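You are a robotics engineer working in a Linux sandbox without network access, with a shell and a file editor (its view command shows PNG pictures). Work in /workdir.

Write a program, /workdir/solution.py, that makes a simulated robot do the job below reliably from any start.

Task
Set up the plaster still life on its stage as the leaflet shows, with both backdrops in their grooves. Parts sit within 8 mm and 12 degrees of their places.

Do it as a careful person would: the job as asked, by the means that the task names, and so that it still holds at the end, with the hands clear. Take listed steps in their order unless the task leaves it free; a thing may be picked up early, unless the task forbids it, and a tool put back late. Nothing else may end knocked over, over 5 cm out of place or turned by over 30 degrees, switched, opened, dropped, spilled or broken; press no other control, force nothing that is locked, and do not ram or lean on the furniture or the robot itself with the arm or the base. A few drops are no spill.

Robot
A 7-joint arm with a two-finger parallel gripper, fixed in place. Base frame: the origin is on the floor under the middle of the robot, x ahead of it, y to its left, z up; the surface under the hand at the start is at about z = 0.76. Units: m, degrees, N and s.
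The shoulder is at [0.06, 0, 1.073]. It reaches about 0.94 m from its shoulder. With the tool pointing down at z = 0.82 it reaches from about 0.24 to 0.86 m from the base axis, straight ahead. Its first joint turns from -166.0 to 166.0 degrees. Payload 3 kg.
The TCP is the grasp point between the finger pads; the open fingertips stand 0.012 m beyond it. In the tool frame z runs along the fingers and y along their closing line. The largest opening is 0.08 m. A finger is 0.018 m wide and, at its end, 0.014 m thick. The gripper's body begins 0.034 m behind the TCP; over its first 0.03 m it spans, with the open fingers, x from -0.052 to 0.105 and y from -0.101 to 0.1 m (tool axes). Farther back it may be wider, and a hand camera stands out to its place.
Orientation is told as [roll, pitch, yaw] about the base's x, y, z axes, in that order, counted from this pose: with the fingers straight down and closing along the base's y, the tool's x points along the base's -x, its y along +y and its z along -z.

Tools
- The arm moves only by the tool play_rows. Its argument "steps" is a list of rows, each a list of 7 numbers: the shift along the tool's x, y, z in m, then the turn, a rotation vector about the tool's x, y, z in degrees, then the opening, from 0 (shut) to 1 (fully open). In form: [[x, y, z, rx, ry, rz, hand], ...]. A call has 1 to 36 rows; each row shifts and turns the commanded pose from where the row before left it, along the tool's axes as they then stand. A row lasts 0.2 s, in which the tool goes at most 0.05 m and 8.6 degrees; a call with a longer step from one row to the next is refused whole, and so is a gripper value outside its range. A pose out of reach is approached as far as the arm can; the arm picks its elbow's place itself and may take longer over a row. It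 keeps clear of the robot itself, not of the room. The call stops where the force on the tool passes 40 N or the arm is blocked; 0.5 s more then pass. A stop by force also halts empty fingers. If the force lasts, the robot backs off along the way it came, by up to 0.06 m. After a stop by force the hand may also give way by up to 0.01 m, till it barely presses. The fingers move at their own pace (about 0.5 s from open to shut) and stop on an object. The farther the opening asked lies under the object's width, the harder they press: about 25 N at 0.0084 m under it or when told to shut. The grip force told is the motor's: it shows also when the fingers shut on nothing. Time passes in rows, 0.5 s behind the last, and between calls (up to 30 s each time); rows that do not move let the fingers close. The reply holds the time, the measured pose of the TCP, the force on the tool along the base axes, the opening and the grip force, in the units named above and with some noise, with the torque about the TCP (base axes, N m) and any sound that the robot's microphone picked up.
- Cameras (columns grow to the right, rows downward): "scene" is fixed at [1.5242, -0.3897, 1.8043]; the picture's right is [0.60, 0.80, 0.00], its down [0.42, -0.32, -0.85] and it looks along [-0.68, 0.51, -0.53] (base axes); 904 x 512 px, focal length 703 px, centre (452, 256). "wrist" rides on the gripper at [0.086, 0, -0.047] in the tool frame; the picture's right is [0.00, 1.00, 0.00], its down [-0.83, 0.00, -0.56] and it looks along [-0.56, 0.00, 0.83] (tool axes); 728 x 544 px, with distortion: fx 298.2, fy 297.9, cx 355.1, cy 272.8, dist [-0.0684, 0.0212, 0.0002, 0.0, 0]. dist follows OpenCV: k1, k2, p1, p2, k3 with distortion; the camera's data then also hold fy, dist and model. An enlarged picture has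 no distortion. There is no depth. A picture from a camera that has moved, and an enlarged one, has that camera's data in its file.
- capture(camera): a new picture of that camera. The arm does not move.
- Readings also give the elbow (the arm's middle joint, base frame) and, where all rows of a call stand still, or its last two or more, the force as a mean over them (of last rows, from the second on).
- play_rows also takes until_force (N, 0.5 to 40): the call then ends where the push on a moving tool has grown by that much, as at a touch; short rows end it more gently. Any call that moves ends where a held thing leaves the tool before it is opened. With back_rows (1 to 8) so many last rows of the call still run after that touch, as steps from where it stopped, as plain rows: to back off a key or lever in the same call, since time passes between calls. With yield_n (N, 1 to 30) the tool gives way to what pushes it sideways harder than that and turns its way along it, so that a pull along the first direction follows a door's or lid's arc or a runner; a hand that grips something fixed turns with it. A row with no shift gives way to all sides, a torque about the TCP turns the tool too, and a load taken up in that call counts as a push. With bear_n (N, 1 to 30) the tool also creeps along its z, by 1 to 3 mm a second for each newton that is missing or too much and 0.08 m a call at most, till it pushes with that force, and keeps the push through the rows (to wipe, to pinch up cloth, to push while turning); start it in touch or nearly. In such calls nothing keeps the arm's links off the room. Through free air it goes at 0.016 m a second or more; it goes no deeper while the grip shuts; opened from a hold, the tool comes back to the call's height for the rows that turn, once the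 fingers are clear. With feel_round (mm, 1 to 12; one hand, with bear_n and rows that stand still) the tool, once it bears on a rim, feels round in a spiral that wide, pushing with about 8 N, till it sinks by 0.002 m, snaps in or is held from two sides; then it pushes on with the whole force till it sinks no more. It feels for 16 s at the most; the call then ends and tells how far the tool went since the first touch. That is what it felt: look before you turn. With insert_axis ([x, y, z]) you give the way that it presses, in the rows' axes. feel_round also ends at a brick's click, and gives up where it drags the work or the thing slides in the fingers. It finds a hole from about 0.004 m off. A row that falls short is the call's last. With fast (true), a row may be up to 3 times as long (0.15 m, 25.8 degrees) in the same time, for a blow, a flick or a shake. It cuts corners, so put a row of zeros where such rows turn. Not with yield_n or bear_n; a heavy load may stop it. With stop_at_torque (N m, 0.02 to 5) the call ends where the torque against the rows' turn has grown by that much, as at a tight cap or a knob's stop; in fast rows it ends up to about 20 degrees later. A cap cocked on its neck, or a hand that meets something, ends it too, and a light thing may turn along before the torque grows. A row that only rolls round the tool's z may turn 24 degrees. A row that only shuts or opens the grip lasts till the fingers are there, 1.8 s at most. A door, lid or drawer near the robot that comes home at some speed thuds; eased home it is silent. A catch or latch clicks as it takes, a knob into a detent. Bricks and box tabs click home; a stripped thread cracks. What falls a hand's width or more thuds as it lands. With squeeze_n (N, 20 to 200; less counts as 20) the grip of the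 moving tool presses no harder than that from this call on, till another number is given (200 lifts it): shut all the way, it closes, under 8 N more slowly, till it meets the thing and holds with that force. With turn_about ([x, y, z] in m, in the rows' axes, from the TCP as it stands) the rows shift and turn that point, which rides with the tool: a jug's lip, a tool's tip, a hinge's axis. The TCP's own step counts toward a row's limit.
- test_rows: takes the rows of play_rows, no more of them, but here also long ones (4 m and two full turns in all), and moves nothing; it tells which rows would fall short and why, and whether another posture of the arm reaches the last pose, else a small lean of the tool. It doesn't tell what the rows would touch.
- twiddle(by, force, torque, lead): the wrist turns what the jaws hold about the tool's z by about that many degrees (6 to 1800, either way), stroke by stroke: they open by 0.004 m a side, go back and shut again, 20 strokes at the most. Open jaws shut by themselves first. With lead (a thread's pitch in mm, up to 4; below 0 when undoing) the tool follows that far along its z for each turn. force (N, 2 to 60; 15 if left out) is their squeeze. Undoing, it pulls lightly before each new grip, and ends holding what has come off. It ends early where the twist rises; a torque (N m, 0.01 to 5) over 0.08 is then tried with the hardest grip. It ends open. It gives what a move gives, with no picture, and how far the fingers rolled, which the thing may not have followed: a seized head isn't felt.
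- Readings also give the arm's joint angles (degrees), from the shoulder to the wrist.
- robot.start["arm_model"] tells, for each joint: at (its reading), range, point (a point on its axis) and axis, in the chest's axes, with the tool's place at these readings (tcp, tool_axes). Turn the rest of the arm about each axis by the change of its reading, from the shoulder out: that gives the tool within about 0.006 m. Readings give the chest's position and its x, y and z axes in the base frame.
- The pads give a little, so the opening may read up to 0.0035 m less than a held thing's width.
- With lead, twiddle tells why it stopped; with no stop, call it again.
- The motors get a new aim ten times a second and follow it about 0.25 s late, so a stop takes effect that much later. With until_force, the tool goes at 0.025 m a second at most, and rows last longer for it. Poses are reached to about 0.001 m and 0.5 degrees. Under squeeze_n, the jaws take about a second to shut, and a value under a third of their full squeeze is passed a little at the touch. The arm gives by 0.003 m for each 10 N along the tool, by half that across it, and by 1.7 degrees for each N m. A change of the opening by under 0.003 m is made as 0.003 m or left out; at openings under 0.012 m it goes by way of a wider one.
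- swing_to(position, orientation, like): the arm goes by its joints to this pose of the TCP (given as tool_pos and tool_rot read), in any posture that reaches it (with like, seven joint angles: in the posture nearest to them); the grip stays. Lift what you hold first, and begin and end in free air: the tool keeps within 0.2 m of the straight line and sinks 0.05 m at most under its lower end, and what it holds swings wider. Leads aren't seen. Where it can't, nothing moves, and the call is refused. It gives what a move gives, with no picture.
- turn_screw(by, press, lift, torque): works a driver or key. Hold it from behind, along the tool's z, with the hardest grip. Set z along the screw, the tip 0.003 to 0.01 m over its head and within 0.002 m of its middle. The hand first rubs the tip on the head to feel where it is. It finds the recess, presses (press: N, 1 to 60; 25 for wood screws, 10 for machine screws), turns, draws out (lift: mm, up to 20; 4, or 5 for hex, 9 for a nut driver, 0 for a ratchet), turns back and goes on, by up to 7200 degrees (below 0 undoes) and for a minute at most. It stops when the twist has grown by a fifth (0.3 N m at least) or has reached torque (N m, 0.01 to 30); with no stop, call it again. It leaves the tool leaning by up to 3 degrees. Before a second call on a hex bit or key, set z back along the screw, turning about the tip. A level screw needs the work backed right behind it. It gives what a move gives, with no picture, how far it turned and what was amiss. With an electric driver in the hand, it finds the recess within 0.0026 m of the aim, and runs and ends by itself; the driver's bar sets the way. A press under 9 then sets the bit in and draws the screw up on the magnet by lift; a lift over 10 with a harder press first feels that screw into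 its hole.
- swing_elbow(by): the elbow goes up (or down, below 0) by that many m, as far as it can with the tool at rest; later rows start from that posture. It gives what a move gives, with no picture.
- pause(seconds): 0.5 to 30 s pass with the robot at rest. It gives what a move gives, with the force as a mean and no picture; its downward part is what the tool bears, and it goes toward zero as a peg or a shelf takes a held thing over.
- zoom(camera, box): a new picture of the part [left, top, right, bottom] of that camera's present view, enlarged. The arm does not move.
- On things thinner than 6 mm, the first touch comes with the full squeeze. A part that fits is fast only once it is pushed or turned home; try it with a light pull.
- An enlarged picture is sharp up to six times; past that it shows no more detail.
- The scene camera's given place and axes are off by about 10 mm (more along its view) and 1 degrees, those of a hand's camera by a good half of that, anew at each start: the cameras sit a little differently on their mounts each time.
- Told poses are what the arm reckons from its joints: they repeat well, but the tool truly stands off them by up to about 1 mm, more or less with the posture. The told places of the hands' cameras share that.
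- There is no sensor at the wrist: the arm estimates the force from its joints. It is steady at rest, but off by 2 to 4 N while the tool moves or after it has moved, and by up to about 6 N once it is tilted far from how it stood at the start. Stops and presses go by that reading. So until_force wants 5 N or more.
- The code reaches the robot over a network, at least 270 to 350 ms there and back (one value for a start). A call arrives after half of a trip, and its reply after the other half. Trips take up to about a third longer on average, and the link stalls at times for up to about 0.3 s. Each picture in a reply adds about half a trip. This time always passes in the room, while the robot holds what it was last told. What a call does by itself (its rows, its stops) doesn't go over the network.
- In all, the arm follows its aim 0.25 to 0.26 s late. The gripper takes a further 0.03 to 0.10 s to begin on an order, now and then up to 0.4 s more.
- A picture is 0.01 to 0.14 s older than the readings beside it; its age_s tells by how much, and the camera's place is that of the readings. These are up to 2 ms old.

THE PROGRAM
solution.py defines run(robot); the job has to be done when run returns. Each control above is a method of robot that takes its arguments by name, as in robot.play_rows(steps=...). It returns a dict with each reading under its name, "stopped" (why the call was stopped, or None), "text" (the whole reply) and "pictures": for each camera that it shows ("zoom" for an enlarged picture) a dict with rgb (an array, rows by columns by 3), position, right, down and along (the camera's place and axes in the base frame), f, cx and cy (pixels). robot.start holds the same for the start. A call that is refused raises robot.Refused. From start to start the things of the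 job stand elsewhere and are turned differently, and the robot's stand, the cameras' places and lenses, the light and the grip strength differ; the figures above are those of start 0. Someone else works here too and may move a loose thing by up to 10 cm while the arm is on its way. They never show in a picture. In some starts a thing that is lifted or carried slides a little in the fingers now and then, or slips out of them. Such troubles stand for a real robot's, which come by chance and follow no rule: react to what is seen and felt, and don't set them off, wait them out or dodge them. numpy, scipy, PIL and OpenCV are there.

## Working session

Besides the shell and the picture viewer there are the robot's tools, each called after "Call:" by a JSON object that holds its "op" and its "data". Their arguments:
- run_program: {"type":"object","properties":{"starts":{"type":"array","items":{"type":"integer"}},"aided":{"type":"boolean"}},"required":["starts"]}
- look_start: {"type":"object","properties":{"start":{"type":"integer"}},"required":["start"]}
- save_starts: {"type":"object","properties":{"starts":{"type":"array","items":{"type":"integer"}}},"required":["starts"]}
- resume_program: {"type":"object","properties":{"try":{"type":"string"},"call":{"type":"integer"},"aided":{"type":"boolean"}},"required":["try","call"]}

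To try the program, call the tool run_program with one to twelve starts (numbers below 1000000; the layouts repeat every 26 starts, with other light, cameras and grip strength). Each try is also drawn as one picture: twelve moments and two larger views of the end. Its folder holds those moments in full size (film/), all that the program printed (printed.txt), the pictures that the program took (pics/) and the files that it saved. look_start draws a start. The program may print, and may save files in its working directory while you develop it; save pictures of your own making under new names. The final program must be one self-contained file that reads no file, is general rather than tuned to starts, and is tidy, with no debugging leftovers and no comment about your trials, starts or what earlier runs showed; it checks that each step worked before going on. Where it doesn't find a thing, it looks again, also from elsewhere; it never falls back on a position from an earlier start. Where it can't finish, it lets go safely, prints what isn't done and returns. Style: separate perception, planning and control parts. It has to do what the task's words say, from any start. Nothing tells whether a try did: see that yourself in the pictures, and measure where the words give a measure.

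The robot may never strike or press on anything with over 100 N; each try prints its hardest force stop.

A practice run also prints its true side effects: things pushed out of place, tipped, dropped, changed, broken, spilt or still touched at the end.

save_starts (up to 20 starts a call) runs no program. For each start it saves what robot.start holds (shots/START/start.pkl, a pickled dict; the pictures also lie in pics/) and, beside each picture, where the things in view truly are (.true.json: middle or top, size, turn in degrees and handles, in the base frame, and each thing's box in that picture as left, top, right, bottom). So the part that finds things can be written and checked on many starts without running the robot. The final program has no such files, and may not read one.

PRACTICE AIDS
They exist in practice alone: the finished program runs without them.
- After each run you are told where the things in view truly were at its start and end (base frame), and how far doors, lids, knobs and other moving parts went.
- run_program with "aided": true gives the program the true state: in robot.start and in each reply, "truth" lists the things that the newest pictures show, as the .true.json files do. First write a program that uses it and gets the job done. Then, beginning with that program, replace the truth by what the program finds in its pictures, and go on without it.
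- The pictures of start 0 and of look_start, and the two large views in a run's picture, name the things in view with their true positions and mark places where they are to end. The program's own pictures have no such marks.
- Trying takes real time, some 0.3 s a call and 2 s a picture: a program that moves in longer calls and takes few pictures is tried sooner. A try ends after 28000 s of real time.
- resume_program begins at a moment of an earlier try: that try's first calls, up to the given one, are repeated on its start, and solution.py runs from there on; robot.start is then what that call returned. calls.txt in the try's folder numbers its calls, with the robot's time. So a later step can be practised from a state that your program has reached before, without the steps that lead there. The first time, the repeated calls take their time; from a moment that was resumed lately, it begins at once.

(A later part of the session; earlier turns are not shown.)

View /workdir/dev/s.png

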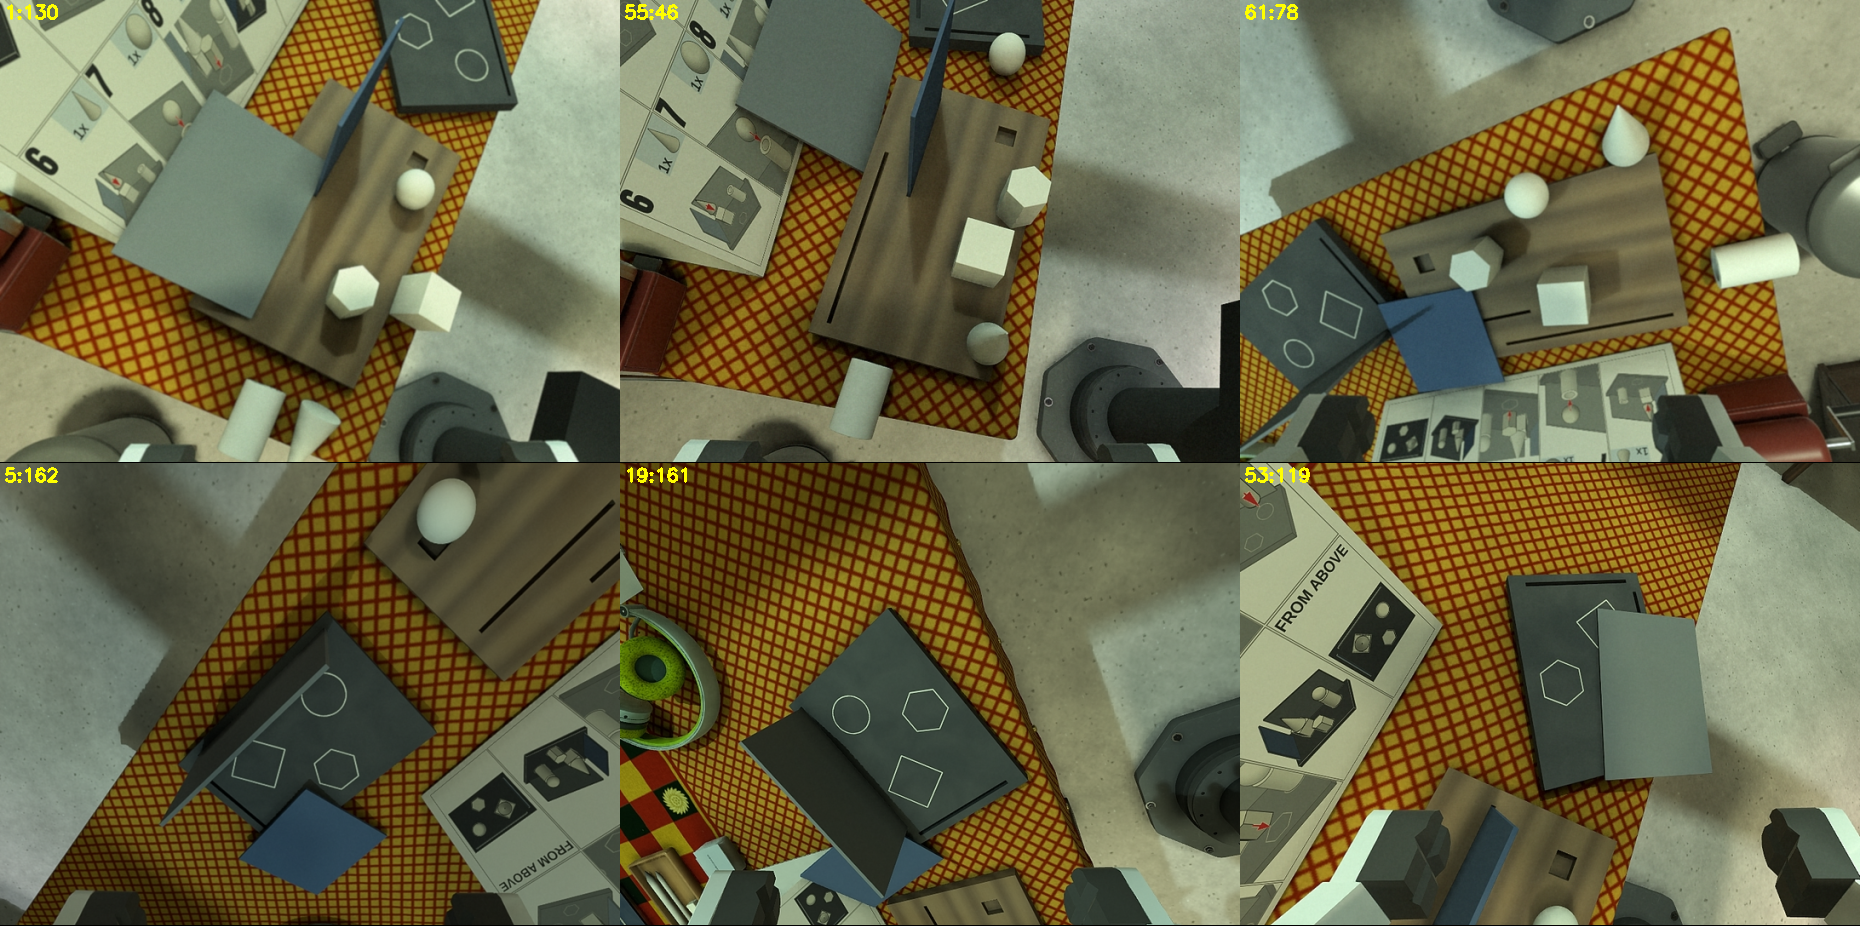

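```bash
cd /workdir; wc -l src/*.py; cat src/10_geometry.py src/15_things.py
```

```text
   113 src/10_geometry.py
   138 src/15_things.py
   321 src/20_vision.py
   362 src/30_finding.py
    81 src/40_kinematics.py
   177 src/45_room.py
    98 src/50_grasps.py
   409 src/55_planner.py
   106 src/57_routes.py
   167 src/60_arm.py
   296 src/70_lookout.py
   389 src/80_job.py
  2657 total


# ======================================================================================
# Geometry
# ======================================================================================

UP = np.array([0.0, 0.0, 1.0])
EX, EY, EZ = np.eye(3)


def unit(v):
    v = np.asarray(v, float)
    return v / np.maximum(np.linalg.norm(v, axis=-1, keepdims=True), 1e-12)


def turn(axis, degrees):
    """Rotation matrix (or a stack of them) about an axis."""
    angle = np.radians(np.asarray(degrees, float))[..., None]
    return Rotation.from_rotvec(unit(axis) * angle).as_matrix()


def rotation_vector(R):
    """The axis times the angle (radians) of a rotation matrix, or of each of a stack; for turns short of a half."""
    axis = (R - np.swapaxes(R, -1, -2))[..., [2, 0, 1], [1, 2, 0]] / 2
    cos = (np.trace(R, axis1=-2, axis2=-1)[..., None] - 1) / 2
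    return unit(axis) * np.arctan2(np.linalg.norm(axis, axis=-1, keepdims=True), cos)


def pose(rotation=None, position=(0.0, 0.0, 0.0)):
    """4 x 4 pose (or a stack of them)."""
    rotation = np.eye(3) if rotation is None else np.asarray(rotation, float)
    position = np.asarray(position, float)
    T = np.zeros(np.broadcast_shapes(rotation.shape[:-2], position.shape[:-1]) + (4, 4))
    T[..., :3, :3], T[..., :3, 3], T[..., 3, 3] = rotation, position, 1.0
    return T


def flat_pose(x, y, z, yaw=0.0):
    return pose(turn(UP, yaw), (x, y, z))


def inverse(T):
    Rt = np.swapaxes(T[..., :3, :3], -1, -2)
    return pose(Rt, -(Rt @ T[..., :3, 3:])[..., 0])


def apply(T, points):
    """Points (n, 3), or one point, carried by a pose or by each of a stack of poses."""
    points = np.asarray(points, float)
    if points.ndim == 1:
        return T[..., :3, :3] @ points + T[..., :3, 3]
    return points @ np.swapaxes(T[..., :3, :3], -1, -2) + T[..., None, :3, 3]


def shifted(T, shift):
    """The pose moved by a vector given in base axes."""
    return pose(T[..., :3, :3], T[..., :3, 3] + shift)


def turned_about(T, point, rotation):
    """The pose turned about a point by a rotation given in base axes."""
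    return pose(rotation, point - rotation @ point) @ T


def nudge(six):
    """Small pose from a shift and a rotation vector."""
    return pose(Rotation.from_rotvec(six[3:]).as_matrix(), six[:3])


def yaw_of(T):
    return np.degrees(np.arctan2(T[..., 1, 0], T[..., 0, 0]))


def wrapped(degrees, period=360.0):
    return (degrees + period / 2) % period - period / 2


def angle_between(a, b):
    return np.degrees(np.arccos(np.clip(np.sum(unit(a) * unit(b), -1), -1, 1)))


def pose_gap(A, B):
    """Distance (m) and angle (degrees) between two poses."""
    cos = (np.sum(A[..., :3, :3] * B[..., :3, :3], (-1, -2)) - 1) / 2
    return (np.linalg.norm(A[..., :3, 3] - B[..., :3, 3], axis=-1),
            np.degrees(np.arccos(np.clip(cos, -1, 1))))


def between(A, B, step, step_degrees):
    """Poses on the straight way from A (left out) to B, no farther apart than the steps."""
    distance, angle = pose_gap(A, B)
    n = max(1, int(np.ceil(max(distance / step, angle / step_degrees))))
    share = np.arange(1, n + 1)[:, None] / n
    spin = Rotation.from_matrix(A[:3, :3].T @ B[:3, :3]).as_rotvec()
    return pose(A[:3, :3] @ Rotation.from_rotvec(share * spin).as_matrix(),
                A[:3, 3] + share * (B[:3, 3] - A[:3, 3]))


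def axes_from_z(z, x_hint):
    """Rotation with this z axis and its x axis as near to the hint as can be."""
    z = unit(z)
    y = unit(np.cross(z, x_hint))
    return np.stack([np.cross(y, z), y, np.broadcast_to(z, y.shape)], -1)


def ring(radius, z, n):
    a = np.arange(n) * 2 * np.pi / n
    return np.stack([radius * np.cos(a), radius * np.sin(a), np.full(n, z)], -1)


def grid(*ranges):
    """All combinations of the given values, one to a row."""
    return np.stack(np.meshgrid(*ranges, indexing="ij"), -1).reshape(-1, len(ranges)).astype(float)


# ======================================================================================
# The shapes of the hand and of the things (m)
# ======================================================================================

CORNERS = grid([-1, 1], [-1, 1], [-1, 1])


class Blocks:
    """A set of boxes, each given by its pose and its half sizes."""

    def __init__(self, poses=(), halves=()):
        self.poses, self.halves = np.reshape(poses, (-1, 4, 4)), np.reshape(halves, (-1, 3))

    def __add__(self, other):
        return Blocks(np.concatenate([self.poses, other.poses]), np.concatenate([self.halves, other.halves]))

    def __getitem__(self, which):
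        return Blocks(self.poses[which], self.halves[which])

    def moved(self, T):
        return Blocks(T @ self.poses, self.halves)

    def corners(self):
        return apply(self.poses, CORNERS * self.halves[:, None]).reshape(-1, 3)

    def distance(self, points):
        """From each point to the nearest box; negative inside one."""
        columns = np.reshape(points, (-1, 3)).T.astype(np.float32)
        nearest = np.ones(columns.shape[1], np.float32)
        for T, half in zip(inverse(self.poses).astype(np.float32), self.halves.astype(np.float32)):
            out = np.abs(T[:3, :3] @ columns + T[:3, 3:]) - half[:, None]
            nearest = np.minimum(nearest, np.sqrt((np.maximum(out, 0) ** 2).sum(0)) + np.minimum(out.max(0), 0))
        return nearest.reshape(np.shape(points)[:-1])

    def crossed(self, eye, points):
        """Whether the line of sight to each point passes through a box."""
        columns = (np.reshape(points, (-1, 3)) - eye).T.astype(np.float32)
        hit = np.zeros(columns.shape[1], bool)
        for T, half in zip(inverse(self.poses), self.halves):
            start, way = apply(T, eye), T[:3, :3].astype(np.float32) @ columns + 1e-12
            a, b = ((limit - start).astype(np.float32)[:, None] / way for limit in (-half, half))
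            enter, leave = np.minimum(a, b).max(0), np.maximum(a, b).min(0)
            hit |= (enter < leave) & (enter < 0.995) & (leave > 0)
        return hit.reshape(np.shape(points)[:-1])


def span(x, y, z):
    """The box between these limits, given in mm."""
    limits = np.sort(np.array([x, y, z], float), 1) / 1000
    return Blocks(pose(None, limits.mean(1)), np.diff(limits)[:, 0] / 2)


def slanted(axis, degrees, middle, half):
    """A turned box, given in mm."""
    return Blocks(pose(turn(axis, degrees), np.array(middle) / 1000), np.array(half) / 1000)


FULL_OPENING = 0.08
FINGERTIP = 0.012
CAMERA_PLACE = np.array([0.086, 0.0, -0.047])
FINGER_BLOCKS = 6
BLOCKS_IN_VIEW = 7


def hand_blocks(opening):
    """The hand in the tool frame: fingers first, then its body, its camera and the wrist."""
    blocks = Blocks()
    for side in (1, -1):
        pad = opening * 500
        blocks += span((-9, 9), (side * pad, side * (pad + 14.5)), (-7, 12))
        blocks += slanted(EX, side * 31, (0, side * (pad + 15), -15), (10, 5.5, 13))
        blocks += span((-10.5, 10.5), (side * (pad + 10), side * (pad + 26.5)), (-34, -24))
    return (blocks + span((-19, 19), (-101, 101), (-62, -34)) + span((-23, 23), (-101, 106), (-112, -62))
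            + span((-53, -19), (-17, 17), (-80, -43)) + slanted(EY, -34, (92, 0, -62), (14, 14, 18))
            + slanted(EY, -21, (55, 0, -83), (36, 6, 6)) + span((-42, 42), (-90, 46), (-160, -104)))


def rectangle(half_x, half_y, z=0.0):
    return np.array([[half_x, half_y, z], [-half_x, half_y, z], [-half_x, -half_y, z], [half_x, -half_y, z]])


TABLE = 0.76

# The frames of the stage and of the cast board lie in the middle of their tops.
STAGE = span((-120, 120), (-85, 85), (-18, 0))
BOARD = span((-160, 160), (-95, 95), (-16, 0))
STAGE_TOP = TABLE + 0.018
BOARD_TOP = TABLE + 0.016
BASES = {"stage": STAGE, "board": BOARD}
GROOVE_DEPTH = 0.012
GROOVE_HALF_WIDTH = 0.0023
GROOVE_END_PLAY = 0.0007
LINE_HALF_WIDTH = 0.0007
BOARD_POCKET = np.array([0.12, -0.047, 0.0])
MARKS = {"cube": flat_pose(-0.0481, 0.0229, 0, 30), "tube": flat_pose(0.0621, 0.0289, 0),
         "prism": flat_pose(0.012, -0.0442, 0)}

# The leaflet's frame lies in the middle of its foot; the sheet leans back along y.
LEAFLET_LEAN = 28.0
LEAFLET_SHEET = slanted(EX, -LEAFLET_LEAN, turn(EX, -LEAFLET_LEAN) @ [0, 1, 148.5], (210, 1, 148.5))
LEAFLET = slanted(EX, -LEAFLET_LEAN, turn(EX, -LEAFLET_LEAN) @ [0, 20, 148.5], (210, 20, 148.5))

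# A backdrop's frame lies in its middle, with x along its width and z along its height.
Backdrop = namedtuple("Backdrop", "half material on_stage on_board")
BACKDROPS = {
    "wide backdrop": Backdrop(np.array([0.1, 0.002, 0.07]), "grey",
                              flat_pose(0.0081, 0.0749, 0.058), flat_pose(-0.045, 0.076, 0.058)),
    "narrow backdrop": Backdrop(np.array([0.065, 0.002, 0.07]), "navy",
                                flat_pose(-0.108, 0.0009, 0.058, 90), flat_pose(0.078, 0.038, 0.058)),
}

# A plaster part's frame lies half way up its axis, z.
BALL_RADIUS = 0.022
BORE_RADIUS = 0.013
VERTICES = {
    "cube": CORNERS * 0.024,
    "tube": np.vstack([ring(0.021, 0.034, 32), ring(0.021, -0.034, 32)]),
    "cone": np.vstack([ring(0.022, -0.04, 32), [[0, 0, 0.04]]]),
    "ball": np.vstack([ring(BALL_RADIUS * np.cos(a), BALL_RADIUS * np.sin(a), 16)
                       for a in np.radians(np.arange(-90, 91, 22.5))]),
    "prism": np.vstack([ring(0.024, 0.026, 6), ring(0.024, -0.026, 6)]),
}
PARTS = tuple(VERTICES)
HALF_HEIGHT = {**{name: v[:, 2].max() for name, v in VERTICES.items()},
               **{name: backdrop.half[2] for name, backdrop in BACKDROPS.items()}}

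# Where each thing belongs in the stage's frame, in the order of the leaflet's steps.
PLACES = {
    **{name: backdrop.on_stage for name, backdrop in BACKDROPS.items()},
    "cube": shifted(MARKS["cube"], 0.024 * UP),
    "tube": shifted(MARKS["tube"], 0.034 * UP),
    "cone": shifted(MARKS["cube"], 0.088 * UP),
    "ball": shifted(MARKS["tube"], (0.068 + np.sqrt(BALL_RADIUS ** 2 - BORE_RADIUS ** 2)) * UP),
    "prism": shifted(MARKS["prism"], 0.026 * UP),
}
RESTS_ON = {"cone": "cube", "ball": "tube"}
```

```bash
cd /workdir; cat src/55_planner.py
```

```text
# ======================================================================================
# Planning: stances, transfers and pushes
# ======================================================================================

FINGER_ROOM = 0.007
RELEASE_ROOM = 0.004
LEAST_GAP = 0.0025
LEAST_SPARE = 6.0
STEEPEST_TILT = 68.0
HOVER = 0.06
EASY_COST, FAIR_COST, ANY_COST = 5.0, 9.0, 1000.0
PULL_HOVER, PULL_SLACK = 0.005, 0.004
CUBE_RUN_UPS = np.array([0.066, 0.08, 0.094])

# A backdrop is tipped so far, dipped so deep into its groove, and slid on till so far past its end.
TIP_ANGLE, BITE, OVERRUN = 6.0, 0.006, 0.0035

Places = namedtuple("Places", "poses costs")
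Stance = namedtuple("Stance", "cost tool joints place")
Transfer = namedtuple("Transfer", "cost grasp pick target")
Pry = namedtuple("Pry", "cost tool joints opening end lift grasp target")
Push = namedtuple("Push", "cost tool joints opening end")


def only(T):
    return Places(T[None], np.zeros(1))


def way_out(T):
    """Upward, but between the open fingers."""
    y = T[..., :3, 1]
    return unit(UP - y[..., 2:] * y)


def tilt_of(T):
    return angle_between(T[..., :3, 2], -UP)


def travel(q, q_now):
    """The cost of the joints' way from where they are, if that is given."""
    return 0.0 if q_now is None else np.abs(q - q_now).sum(1) / 150


def misplacement(name, T, goal):
    """How far (m) and how much turned (degrees) a thing is from a goal, or from one that looks the same."""
    goals = goal @ SYMMETRIES[name]
    distance, angle = pose_gap(T, goals)
    if name in ("tube", "cone"):
        angle = angle_between(T[:3, 2], goals[:, :3, 2])
    return distance[0], 0.0 if name == "ball" else angle.min()


def fingertip_points(rotations, opening):
    return apply(pose(rotations), boxy_shape(hand_blocks(opening)[[0, FINGER_BLOCKS // 2]]).points)


def fingertips_at(rotations, point, inward, floor):
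    """Tool poses whose open fingertips, no lower than the floor, touch an upright face at a point."""
    tips = fingertip_points(rotations, FULL_OPENING)
    depth = tips @ inward
    leading = (depth > depth.max(1, keepdims=True) - 0.001)[..., None]
    position = point - (tips * leading).sum(1) / leading.sum(1)
    return pose(rotations, np.column_stack([position[:, :2], floor - tips[..., 2].min(1)]))


def fingertip_corner_at(point, direction):
    """Poses of the shut tool, with the wrist leaning in the direction, whose lowest corner is at a point."""
    heading = np.degrees(np.arctan2(direction[1], direction[0]))
    lean, quarter, off = grid([20, 28], np.arange(45, 360, 90), [-15, 0, 15]).T
    rotations = turn(UP, heading) @ turn(EY, lean) @ turn(UP, quarter + off) @ DOWN
    tips = fingertip_points(rotations, 0.0)
    return pose(rotations, point - tips[np.arange(len(tips)), tips[..., 2].argmin(1)])


def dragged(T, point, ways):
    """The stage's poses when a point of it is drawn along each of the ways: it swings in behind the point."""
    lever = (point - T[:3, 3]) * [1, 1, 0]
    swing = np.degrees(np.cross(lever, ways)[:, 2] / (lever @ lever + 0.08 ** 2))
    return shifted(turned_about(T, point, turn(UP, swing)), ways)


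class Planner:
    """Chooses what the arm can reach without touching anything that it shouldn't."""

    def __init__(self, kinematics, scene):
        self.kinematics, self.scene = kinematics, scene

    def supposing(self, without=()):
        """A planner for a copy of the scene, which may be changed to try things out."""
        scene = deepcopy(self.scene)
        scene.poses = {name: T for name, T in scene.poses.items() if name not in without}
        return Planner(self.kinematics, scene)

    def surroundings(self, *without):
        return self.scene.world(without), self.scene.clutter()

    # ---------------------------------------------------------------- stances

    def rate(self, T, opening, surroundings, name, at):
        """The cost (infinite if impossible) of lowering the hand to each pose, at a thing; and the joint angles."""
        world, clutter = surroundings
        cost, q = np.full(len(T), np.inf), np.zeros((len(T), 7))
        hand = hand_shape(opening)
        k = np.flatnonzero(tilt_of(T) < STEEPEST_TILT)
        k = k[hand.clearance(T[k], world) > LEAST_GAP]
        to_thing = inverse(np.broadcast_to(at, T.shape)[k])
        way = [shifted(T[k], height * way_out(T[k])) for height in np.linspace(0, HOVER, 4)]
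        own = np.min([hand.clearance(to_thing @ poses, SHAPES[name]) for poses in way], 0)
        gap = np.min([hand.clearance(poses, world) for poses in way], 0)
        k, own, gap = (values[(own > 0.0015) & (gap > LEAST_GAP)] for values in (k, own, gap))
        if not len(k):
            return cost, q
        q[k], spare = self.kinematics.solve(T[k])
        spare = np.minimum(spare, self.kinematics.solve(shifted(T[k], HOVER * UP), q[k])[1])
        gap = np.minimum(gap, arm_clearance(self.kinematics, q[k], world))
        cost[k] = (8 * ramp(gap, 0.014, 0.0) ** 2 + 6 * ramp(spare, 35, 0) ** 2 + (tilt_of(T[k]) / 40) ** 2
                   + 3 * ramp(own, RELEASE_ROOM, 0.0) + 8 * ramp(hand.clearance(T[k], clutter), 0.012, -0.005))
        cost[k[(gap < LEAST_GAP) | (spare < LEAST_SPARE)]] = np.inf
        return cost, q

    def stance(self, name, places, grasp, room, surroundings, bound=ANY_COST, q_now=None):
        """The best pose of the tool that has this grasp on a thing at one of the places; None if none is under the bound."""
        tools = (places.poses[:, None] @ SYMMETRIES[name] @ grasp.tool).reshape(-1, 4, 4)
        at, extra = (np.repeat(values, len(SYMMETRIES[name]), 0) for values in places)
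        least = np.where(tilt_of(tools) < STEEPEST_TILT, extra + (tilt_of(tools) / 40) ** 2, np.inf)
        best, best_rank, order = None, np.inf, np.argsort(least)
        for first in range(0, len(order), 150):
            k = order[first:first + 150]
            k = k[least[k] < min(bound, best_rank)]
            if not len(k):
                break
            cost, q = self.rate(tools[k], grasp.span + 2 * room, surroundings, name, at[k])
            cost += extra[k]
            rank = np.where(cost < bound, cost + travel(q, q_now), np.inf)
            i = np.argmin(rank)
            if rank[i] < best_rank:
                best, best_rank = Stance(cost[i], tools[k[i]], q[i], at[k[i]]), rank[i]
        return best

    def can_hold(self, name, places, room, bound):
        """Whether there is a grasp on a thing at one of the places that costs less than the bound."""
        around = self.surroundings(name)
        return any(self.stance(name, places, grasp, room, around, bound) for grasp in GRASPS[name])

    # ---------------------------------------------------------------- places

    def room_at(self, name, T):
        """The gap to the other things with this one just above each of the poses."""
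        others = self.scene.world((name, *BASES))
        return SHAPES[name].clearance(shifted(T, 0.02 * UP), others)

    def targets(self, name):
        """Where to set a thing down on the stage. The cube stops short: it is pushed from there."""
        goal = self.scene.goal(name)
        if name in RESTS_ON and RESTS_ON[name] in self.scene.poses:
            off = (self.scene.poses[RESTS_ON[name]] - self.scene.goal(RESTS_ON[name]))[:3, 3] * [1, 1, 0]
            goal = shifted(goal, off if name == "ball" else 0.6 * off)
        places = only(goal)
        if name == "cube":
            starts = goal @ pose(None, -CUBE_RUN_UPS[:, None] * EY)
            places = Places(starts, 30 * (CUBE_RUN_UPS - CUBE_RUN_UPS[0]) + [self.cube_push(T, goal).cost for T in starts])
        taken = np.minimum(self.room_at(name, places.poses), self.room_at(name, goal[None])) < 0.002
        return Places(places.poses, np.where(taken, np.inf, places.costs))

    def free_spots(self, name):
        """A few roomy points on the cast board, or failing that on the table near it, and their costs."""
        board = self.scene.poses["board"]
        local = grid(np.linspace(-0.12, 0.12, 9), np.linspace(-0.055, 0.045, 5), [0])
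        on_board = apply(board, local[np.linalg.norm(local - BOARD_POCKET, axis=1) > 0.045])
        cells = TABLE_CELLS[self.scene.bare & (np.linalg.norm(TABLE_CELLS - board[:3, 3], axis=1) < 0.3)]
        cells = cells[self.scene.table_margin(cells, surely=True) > 0.04]
        cells = cells[self.scene.solids([name])[1:].distance(cells) > 0.05]
        spots = np.vstack([on_board, cells])
        room = self.scene.screens([name]).distance(spots + 0.03 * UP)
        costs = (3 * ramp(room, 0.12, 0.04) + 3.0 * (spots[:, 2] < BOARD_TOP - 0.005)
                 + 3 * ramp(STAGE.moved(self.scene.poses["stage"]).distance(spots), 0.14, 0.05))
        chosen = []
        for k in np.argsort(costs + np.linalg.norm(spots - board[:3, 3], axis=1)):
            if room[k] > 0.045 and len(chosen) < 4 and all(np.linalg.norm(spots[k] - spots[j]) > 0.07 for j in chosen):
                chosen.append(k)
        return spots[chosen], costs[chosen]

    def laid_out(self, name, attitudes, attitude_costs):
        """The places of a part in each of the attitudes at each of the free spots."""
        spots, costs = self.free_spots(name)
        heights = -(VERTICES[name] @ attitudes[:, 2].T).min(0)
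        poses = pose(attitudes[None], spots[:, None] + heights[:, None] * UP)
        return Places(poses.reshape(-1, 4, 4), np.add.outer(costs, attitude_costs).ravel())

    def rests(self, name):
        """Where a thing can stand for the time being."""
        board = self.scene.poses["board"]
        if name in BACKDROPS:
            slot = self.scene.slots(name)[1][None]
            return Places(slot, np.where(self.room_at(name, slot) > 0.002, 0.0, np.inf))
        attitudes = board[:3, :3] @ turn(UP, {"cube": [0, 30, 60], "prism": [0, 30]}.get(name, [0]))
        costs = np.zeros(len(attitudes))
        for share in (0.4, 0.7, 1.0) if name in SAFE_LEAN else ():
            attitudes = np.concatenate([attitudes, leaning(share * SAFE_LEAN[name], 12)])
            costs = np.append(costs, [0.5 + 3 * share ** 2] * 12)
        places = self.laid_out(name, attitudes, costs)
        pocket = pose(None, apply(board, BOARD_POCKET + 0.019 * UP))[None]
        if name == "ball" and self.room_at(name, pocket)[0] > 0.015:
            return Places(np.concatenate([pocket, places.poses]), np.append(0.0, places.costs + 4))
        return places

    def lying_rests(self, name):
        """Where a part can lie, best across the arm's reach, to be stood up from there."""
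        headings = np.arange(0, 360, 45)
        outward = self.kinematics.outward(self.scene.poses["board"][:3, 3])
        return self.laid_out(name, turn(UP, headings) @ LYING[name], 3 * np.abs(turn(UP, headings)[:, :, 0] @ outward))

    # ---------------------------------------------------------------- transfers

    def transfer(self, name, targets, q_now=None):
        """The best way to take a thing to one of the targets, or None."""
        source, around = self.scene.poses[name], self.surroundings(name)
        if self.room_at(name, source[None])[0] < -0.005 or not np.isfinite(targets.costs).any():
            return None
        best, bound = None, ANY_COST
        for grasp in GRASPS[name]:
            left = bound - grasp.cost
            pick = self.stance(name, only(source), grasp, FINGER_ROOM, around, left - targets.costs.min(), q_now)
            place = pick and self.stance(name, targets, grasp, RELEASE_ROOM, around, left - pick.cost)
            if place:
                bound = grasp.cost + pick.cost + place.cost
                best = Transfer(bound, grasp, pick, place.place)
        return best

    def pry(self, name, targets, q_now=None):
        """The best way to get a finger under a fallen backdrop, raise it and take it to one of the targets; or None."""
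        around, hooked = self.surroundings(name), []
        for T, opening in product(self.scene.poses[name] @ SYMMETRIES[name], {hook.opening for hook in HOOKS[name]}):
            hooks = [hook for hook in HOOKS[name] if hook.opening == opening and hook.side * T[2, 1] > 0]
            if hooks:
                costs, q = self.rate(T @ [hook.start for hook in hooks], opening, around, name, T)
                costs += np.array([hook.cost for hook in hooks]) + travel(q, q_now)
                hooked += [(cost, T, hook, joints) for cost, hook, joints in zip(costs, hooks, q) if cost < ANY_COST]
        best, bound = None, ANY_COST
        for cost, T, hook, q in sorted(hooked, key=lambda each: each[0])[:150]:
            if cost > bound:
                break
            end = T @ hook.tool
            if hand_shape(hook.opening).clearance(between(T @ hook.start, end, 0.005, 5), around[0]).min() < 0.001:
                continue
            lift_cost, lift = min((self.raising(name, T, hook, q, pull) for pull in (0.0, 0.04, 0.08)), key=lambda way: way[0])
            place = self.stance(name, targets, hook.grasp, RELEASE_ROOM, around, bound - cost - lift_cost)
            if place:
                bound = cost + lift_cost + place.cost
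                best = Pry(bound, T @ hook.start, q, hook.opening, end, lift, hook.grasp, place.place)
        return best

    def raising(self, name, T, hook, q, pull):
        """The cost, and the tool's way, of raising a hooked backdrop on its far side, which is drawn in by the pull."""
        share = np.linspace(0, 1, 7)[1:, None]
        tool, corners = T @ hook.tool, CORNERS * BACKDROPS[name].half
        held = pose(Rotation.from_rotvec(share * rotation_vector(hook.tool[:3, :3] @ hook.grasp.tool[:3, :3].T)).as_matrix())
        plates = T @ pose(None, hook.grasp.tool[:3, 3]) @ held @ pose(None, -hook.grasp.tool[:3, 3])
        plates = shifted(plates, share * (tool - T @ hook.grasp.tool)[:3, 3])
        moves = apply(plates, corners) - apply(T, corners)
        ways = -moves[:, np.argmin(apply(plates[-1], corners)[:, 2])] - pull * share * unit(tool[:3, 2] * [1, 1, 0])
        ways[:, 2] = -moves[..., 2].min(1) + 0.01 * share[:, 0]
        ways = np.vstack([ways, ways[-1] + 0.03 * UP])
        lift, plates = shifted(tool, ways), shifted(plates[[*range(len(share)), -1]], ways)
        world = self.scene.world([name])
        if (hand_shape(hook.grasp.span).clearance(lift, world).min() < LEAST_GAP
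                or self.kinematics.solve(lift, q)[1].min() < LEAST_SPARE):
            return np.inf, lift
        gaps = SHAPES[name].clearance(plates, self.scene.world((name, *BASES, *PARTS)))
        return 20 * pull + 400 * max(-0.001 - gaps.min(), 0), lift

    def is_lying(self, name):
        return name in LYING and misplacement(name, self.scene.poses[name], np.eye(4))[1] > 40

    def way_aside(self, name, q_now=None):
        """The best transfer of a thing to a rest, upright if it can be; or None."""
        if name in BACKDROPS:
            return self.transfer(name, self.rests(name), q_now) or self.pry(name, self.rests(name), q_now)
        return (self.transfer(name, self.rests(name), q_now)
                or (self.transfer(name, self.lying_rests(name), q_now) if self.is_lying(name) else None))

    def way_to_stage(self, name, q_now=None):
        """The best transfer of a thing to the stage, or to a rest where it can be gripped anew for that; or None."""
        targets = self.targets(name)
        direct = self.transfer(name, targets, q_now)
        if name in BACKDROPS:
            return direct or self.pry(name, targets, q_now)
        if direct and (direct.cost < FAIR_COST or not self.is_lying(name)):
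            return direct
        if not direct and not self.can_hold(name, targets, RELEASE_ROOM, ANY_COST):
            return None
        return (self.transfer(name, self.rests(name), q_now) or direct) if direct else self.way_aside(name, q_now)

    def hindrance(self, name, way):
        """A thing that has to be put aside so that the way, a method of the planner, finds a transfer; or None."""
        poses = self.scene.poses
        ends = np.array([poses[name][:3, 3], self.scene.goal(name)[:3, 3]])
        gaps = {other: SHAPES[other].blocks.moved(poses[other]).distance(ends).min()
                for other in PLACES if other != name and other in poses}
        near = [other for other in gaps if gaps[other] < 0.16]
        near.sort(key=lambda other: (self.scene.is_over("stage", poses[other]), other in BACKDROPS, gaps[other]))
        for count, other in enumerate(near, 1):
            if way(self.supposing(without=near[:count]), name):
                return other
        return None

    def stranded_by(self, name, names):
        """One of the named parts that the hand can take now, but hardly once this thing is in its place; or None."""
        then = self.supposing()
        then.scene.poses[name] = self.scene.goal(name)
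        for other in names:
            if other in PARTS and other != name and self.scene.knows(other):
                source = only(self.scene.poses[other])
                if (pose_gap(source.poses[0], then.scene.poses[name])[0] < 0.22
                        and not then.can_hold(other, source, FINGER_ROOM, FAIR_COST)
                        and self.can_hold(other, source, FINGER_ROOM, FAIR_COST)):
                    return other
        return None

    def lead_in(self, slot, tool, q, run_up):
        """For the held backdrop, seated with the tool at this pose: the best end to lead with, as a direction
        along the groove, and the tool's pose with the backdrop tipped up on that end's corner."""
        name, held, grasp = self.scene.held
        body, things = hand_shape(grasp.span) + SHAPES[name].moved(held), self.scene.world(BASES)
        half_width, _, half_height = BACKDROPS[name].half
        choices = []
        for along in (slot[:3, 0], -slot[:3, 0]):
            corner = slot[:3, 3] + half_width * along - half_height * UP
            tipped = turned_about(tool, corner, turn(np.cross(UP, along), TIP_ANGLE))
            ends = shifted(tipped, np.outer([-run_up, OVERRUN], along) + 0.02 * UP)
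            gap, spare = body.clearance(ends, things).min(), self.kinematics.solve(ends, q)[1].min()
            lever = (corner - tool[:3, 3]) @ along
            choices.append((4 * ramp(gap, 0.008, -0.008) + ramp(spare, 20, -20) + lever / 0.05, along, tipped))
        return min(choices, key=lambda choice: choice[0])[1:]

    # ---------------------------------------------------------------- pushes

    def push(self, name, T, touches, way, opening, standoff, q_now=None):
        """The best of the touching poses from which to push a thing at T along the way."""
        around = self.surroundings(name)
        starts, ends = shifted(touches, -standoff * unit(way)), shifted(touches, way)
        cost, q = self.rate(starts, opening, around, name, T)
        cost += self.rate(ends, opening, around, name, shifted(T, way + standoff * unit(way)))[0]
        k = np.argmin(cost + travel(q, q_now))
        return Push(cost[k] / 2, starts[k], q[k], opening, ends[k])

    def cube_push(self, T, goal, q_now=None):
        """Pushing the cube to the goal by its front, with the flat back of an open finger."""
        normal = goal[:3, 1]
        way = (goal[:3, 3] - T[:3, 3]) * [1, 1, 0]
        tilts = goal[:3, :3] @ turn(EY, np.arange(-40, 41, 10))
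        rotations = np.concatenate([tilts @ DOWN, tilts @ DOWN @ turn(UP, 180)])
        touches = fingertips_at(rotations, T[:3, 3] - 0.024 * normal, normal, STAGE_TOP + 0.034)
        return self.push("cube", T, touches, way, FULL_OPENING, 0.007, q_now)

    def can_set(self, names, bound):
        """Whether the arm can set these things on the stage, one after the other, each for less than the bound."""
        trial = self.supposing()
        for name in names:
            if not trial.can_hold(name, trial.targets(name), RELEASE_ROOM, bound):
                return False
            trial.scene.poses[name] = trial.scene.goal(name)
        return True

    def stage_wish(self, names, allowance):
        """The shift toward the robot that the stage needs for these things to be set on it; None if it needs none.

        Within the allowance it is shifted for ease, beyond it only as far as it must be."""
        stage = self.scene.poses["stage"]
        inward = -self.kinematics.outward(stage[:3, 3])
        trial = self.supposing(without=["board", *names])
        trial.scene.bare[:] = True
        for nearer in np.arange(0, 0.15, 0.011):
            trial.scene.move_base("stage", shifted(stage, nearer * inward))
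            if trial.can_set(names, EASY_COST if nearer + 0.011 <= allowance else ANY_COST):
                return (nearer + 0.005) * inward if nearer else None
        return None

    def stage_pull(self, aim):
        """A pull, by a fingertip's corner in an empty groove, that brings the stage near to a pose; or None."""
        stage, riders = self.scene.poses["stage"], self.scene.riders("stage")
        wish = (aim - stage)[:3, 3]
        world, clutter = self.surroundings("stage", *riders)
        others = Shape(world.blocks[1:], np.vstack([world.points, clutter.points]))
        least_gap = min(0.004, SHAPES["stage"].clearance(stage[None], others)[0] - 0.001)
        options = []
        for name, share, heading in product(BACKDROPS.keys() - riders, np.linspace(-1, 1, 5), range(-75, 76, 15)):
            slot, direction = self.scene.goal(name), turn(UP, heading) @ unit(wish)
            lengthwise = direction @ slot[:3, 0]
            if abs(lengthwise) > 0.8 and share != np.sign(lengthwise):
                continue
            point = np.append(apply(slot, share * (BACKDROPS[name].half[0] - 0.005) * EX)[:2], STAGE_TOP)
            ways = np.outer(np.linspace(1, 0.25, 4), direction) * min(0.06, wish @ wish / (wish @ direction))
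            ends = dragged(stage, point, ways)
            fine = ((SHAPES["stage"].clearance(ends, others) > least_gap)
                    & (self.scene.steadiness(ends) > min(0, self.scene.steadiness(stage))))
            (miss, angle), gain = pose_gap(ends, aim), (ends - stage)[:, :3, 3] @ unit(wish)
            costs = np.where(fine & (gain > 0.005), 200 * (miss - 2 * gain) + (angle / 6) ** 2, np.inf)
            options.append((costs.min(), point, ways[np.argmin(costs)]))
        best, bound = None, ANY_COST
        for cost, point, way in sorted(options, key=lambda option: option[0]):
            if cost < bound:
                touches = fingertip_corner_at(point + PULL_HOVER * UP, unit(way))
                pull = self.push("stage", stage, touches, way + PULL_SLACK * unit(way), 0.0, 0.0)
                if cost + pull.cost < bound:
                    best, bound = pull, cost + pull.cost
        return best
```

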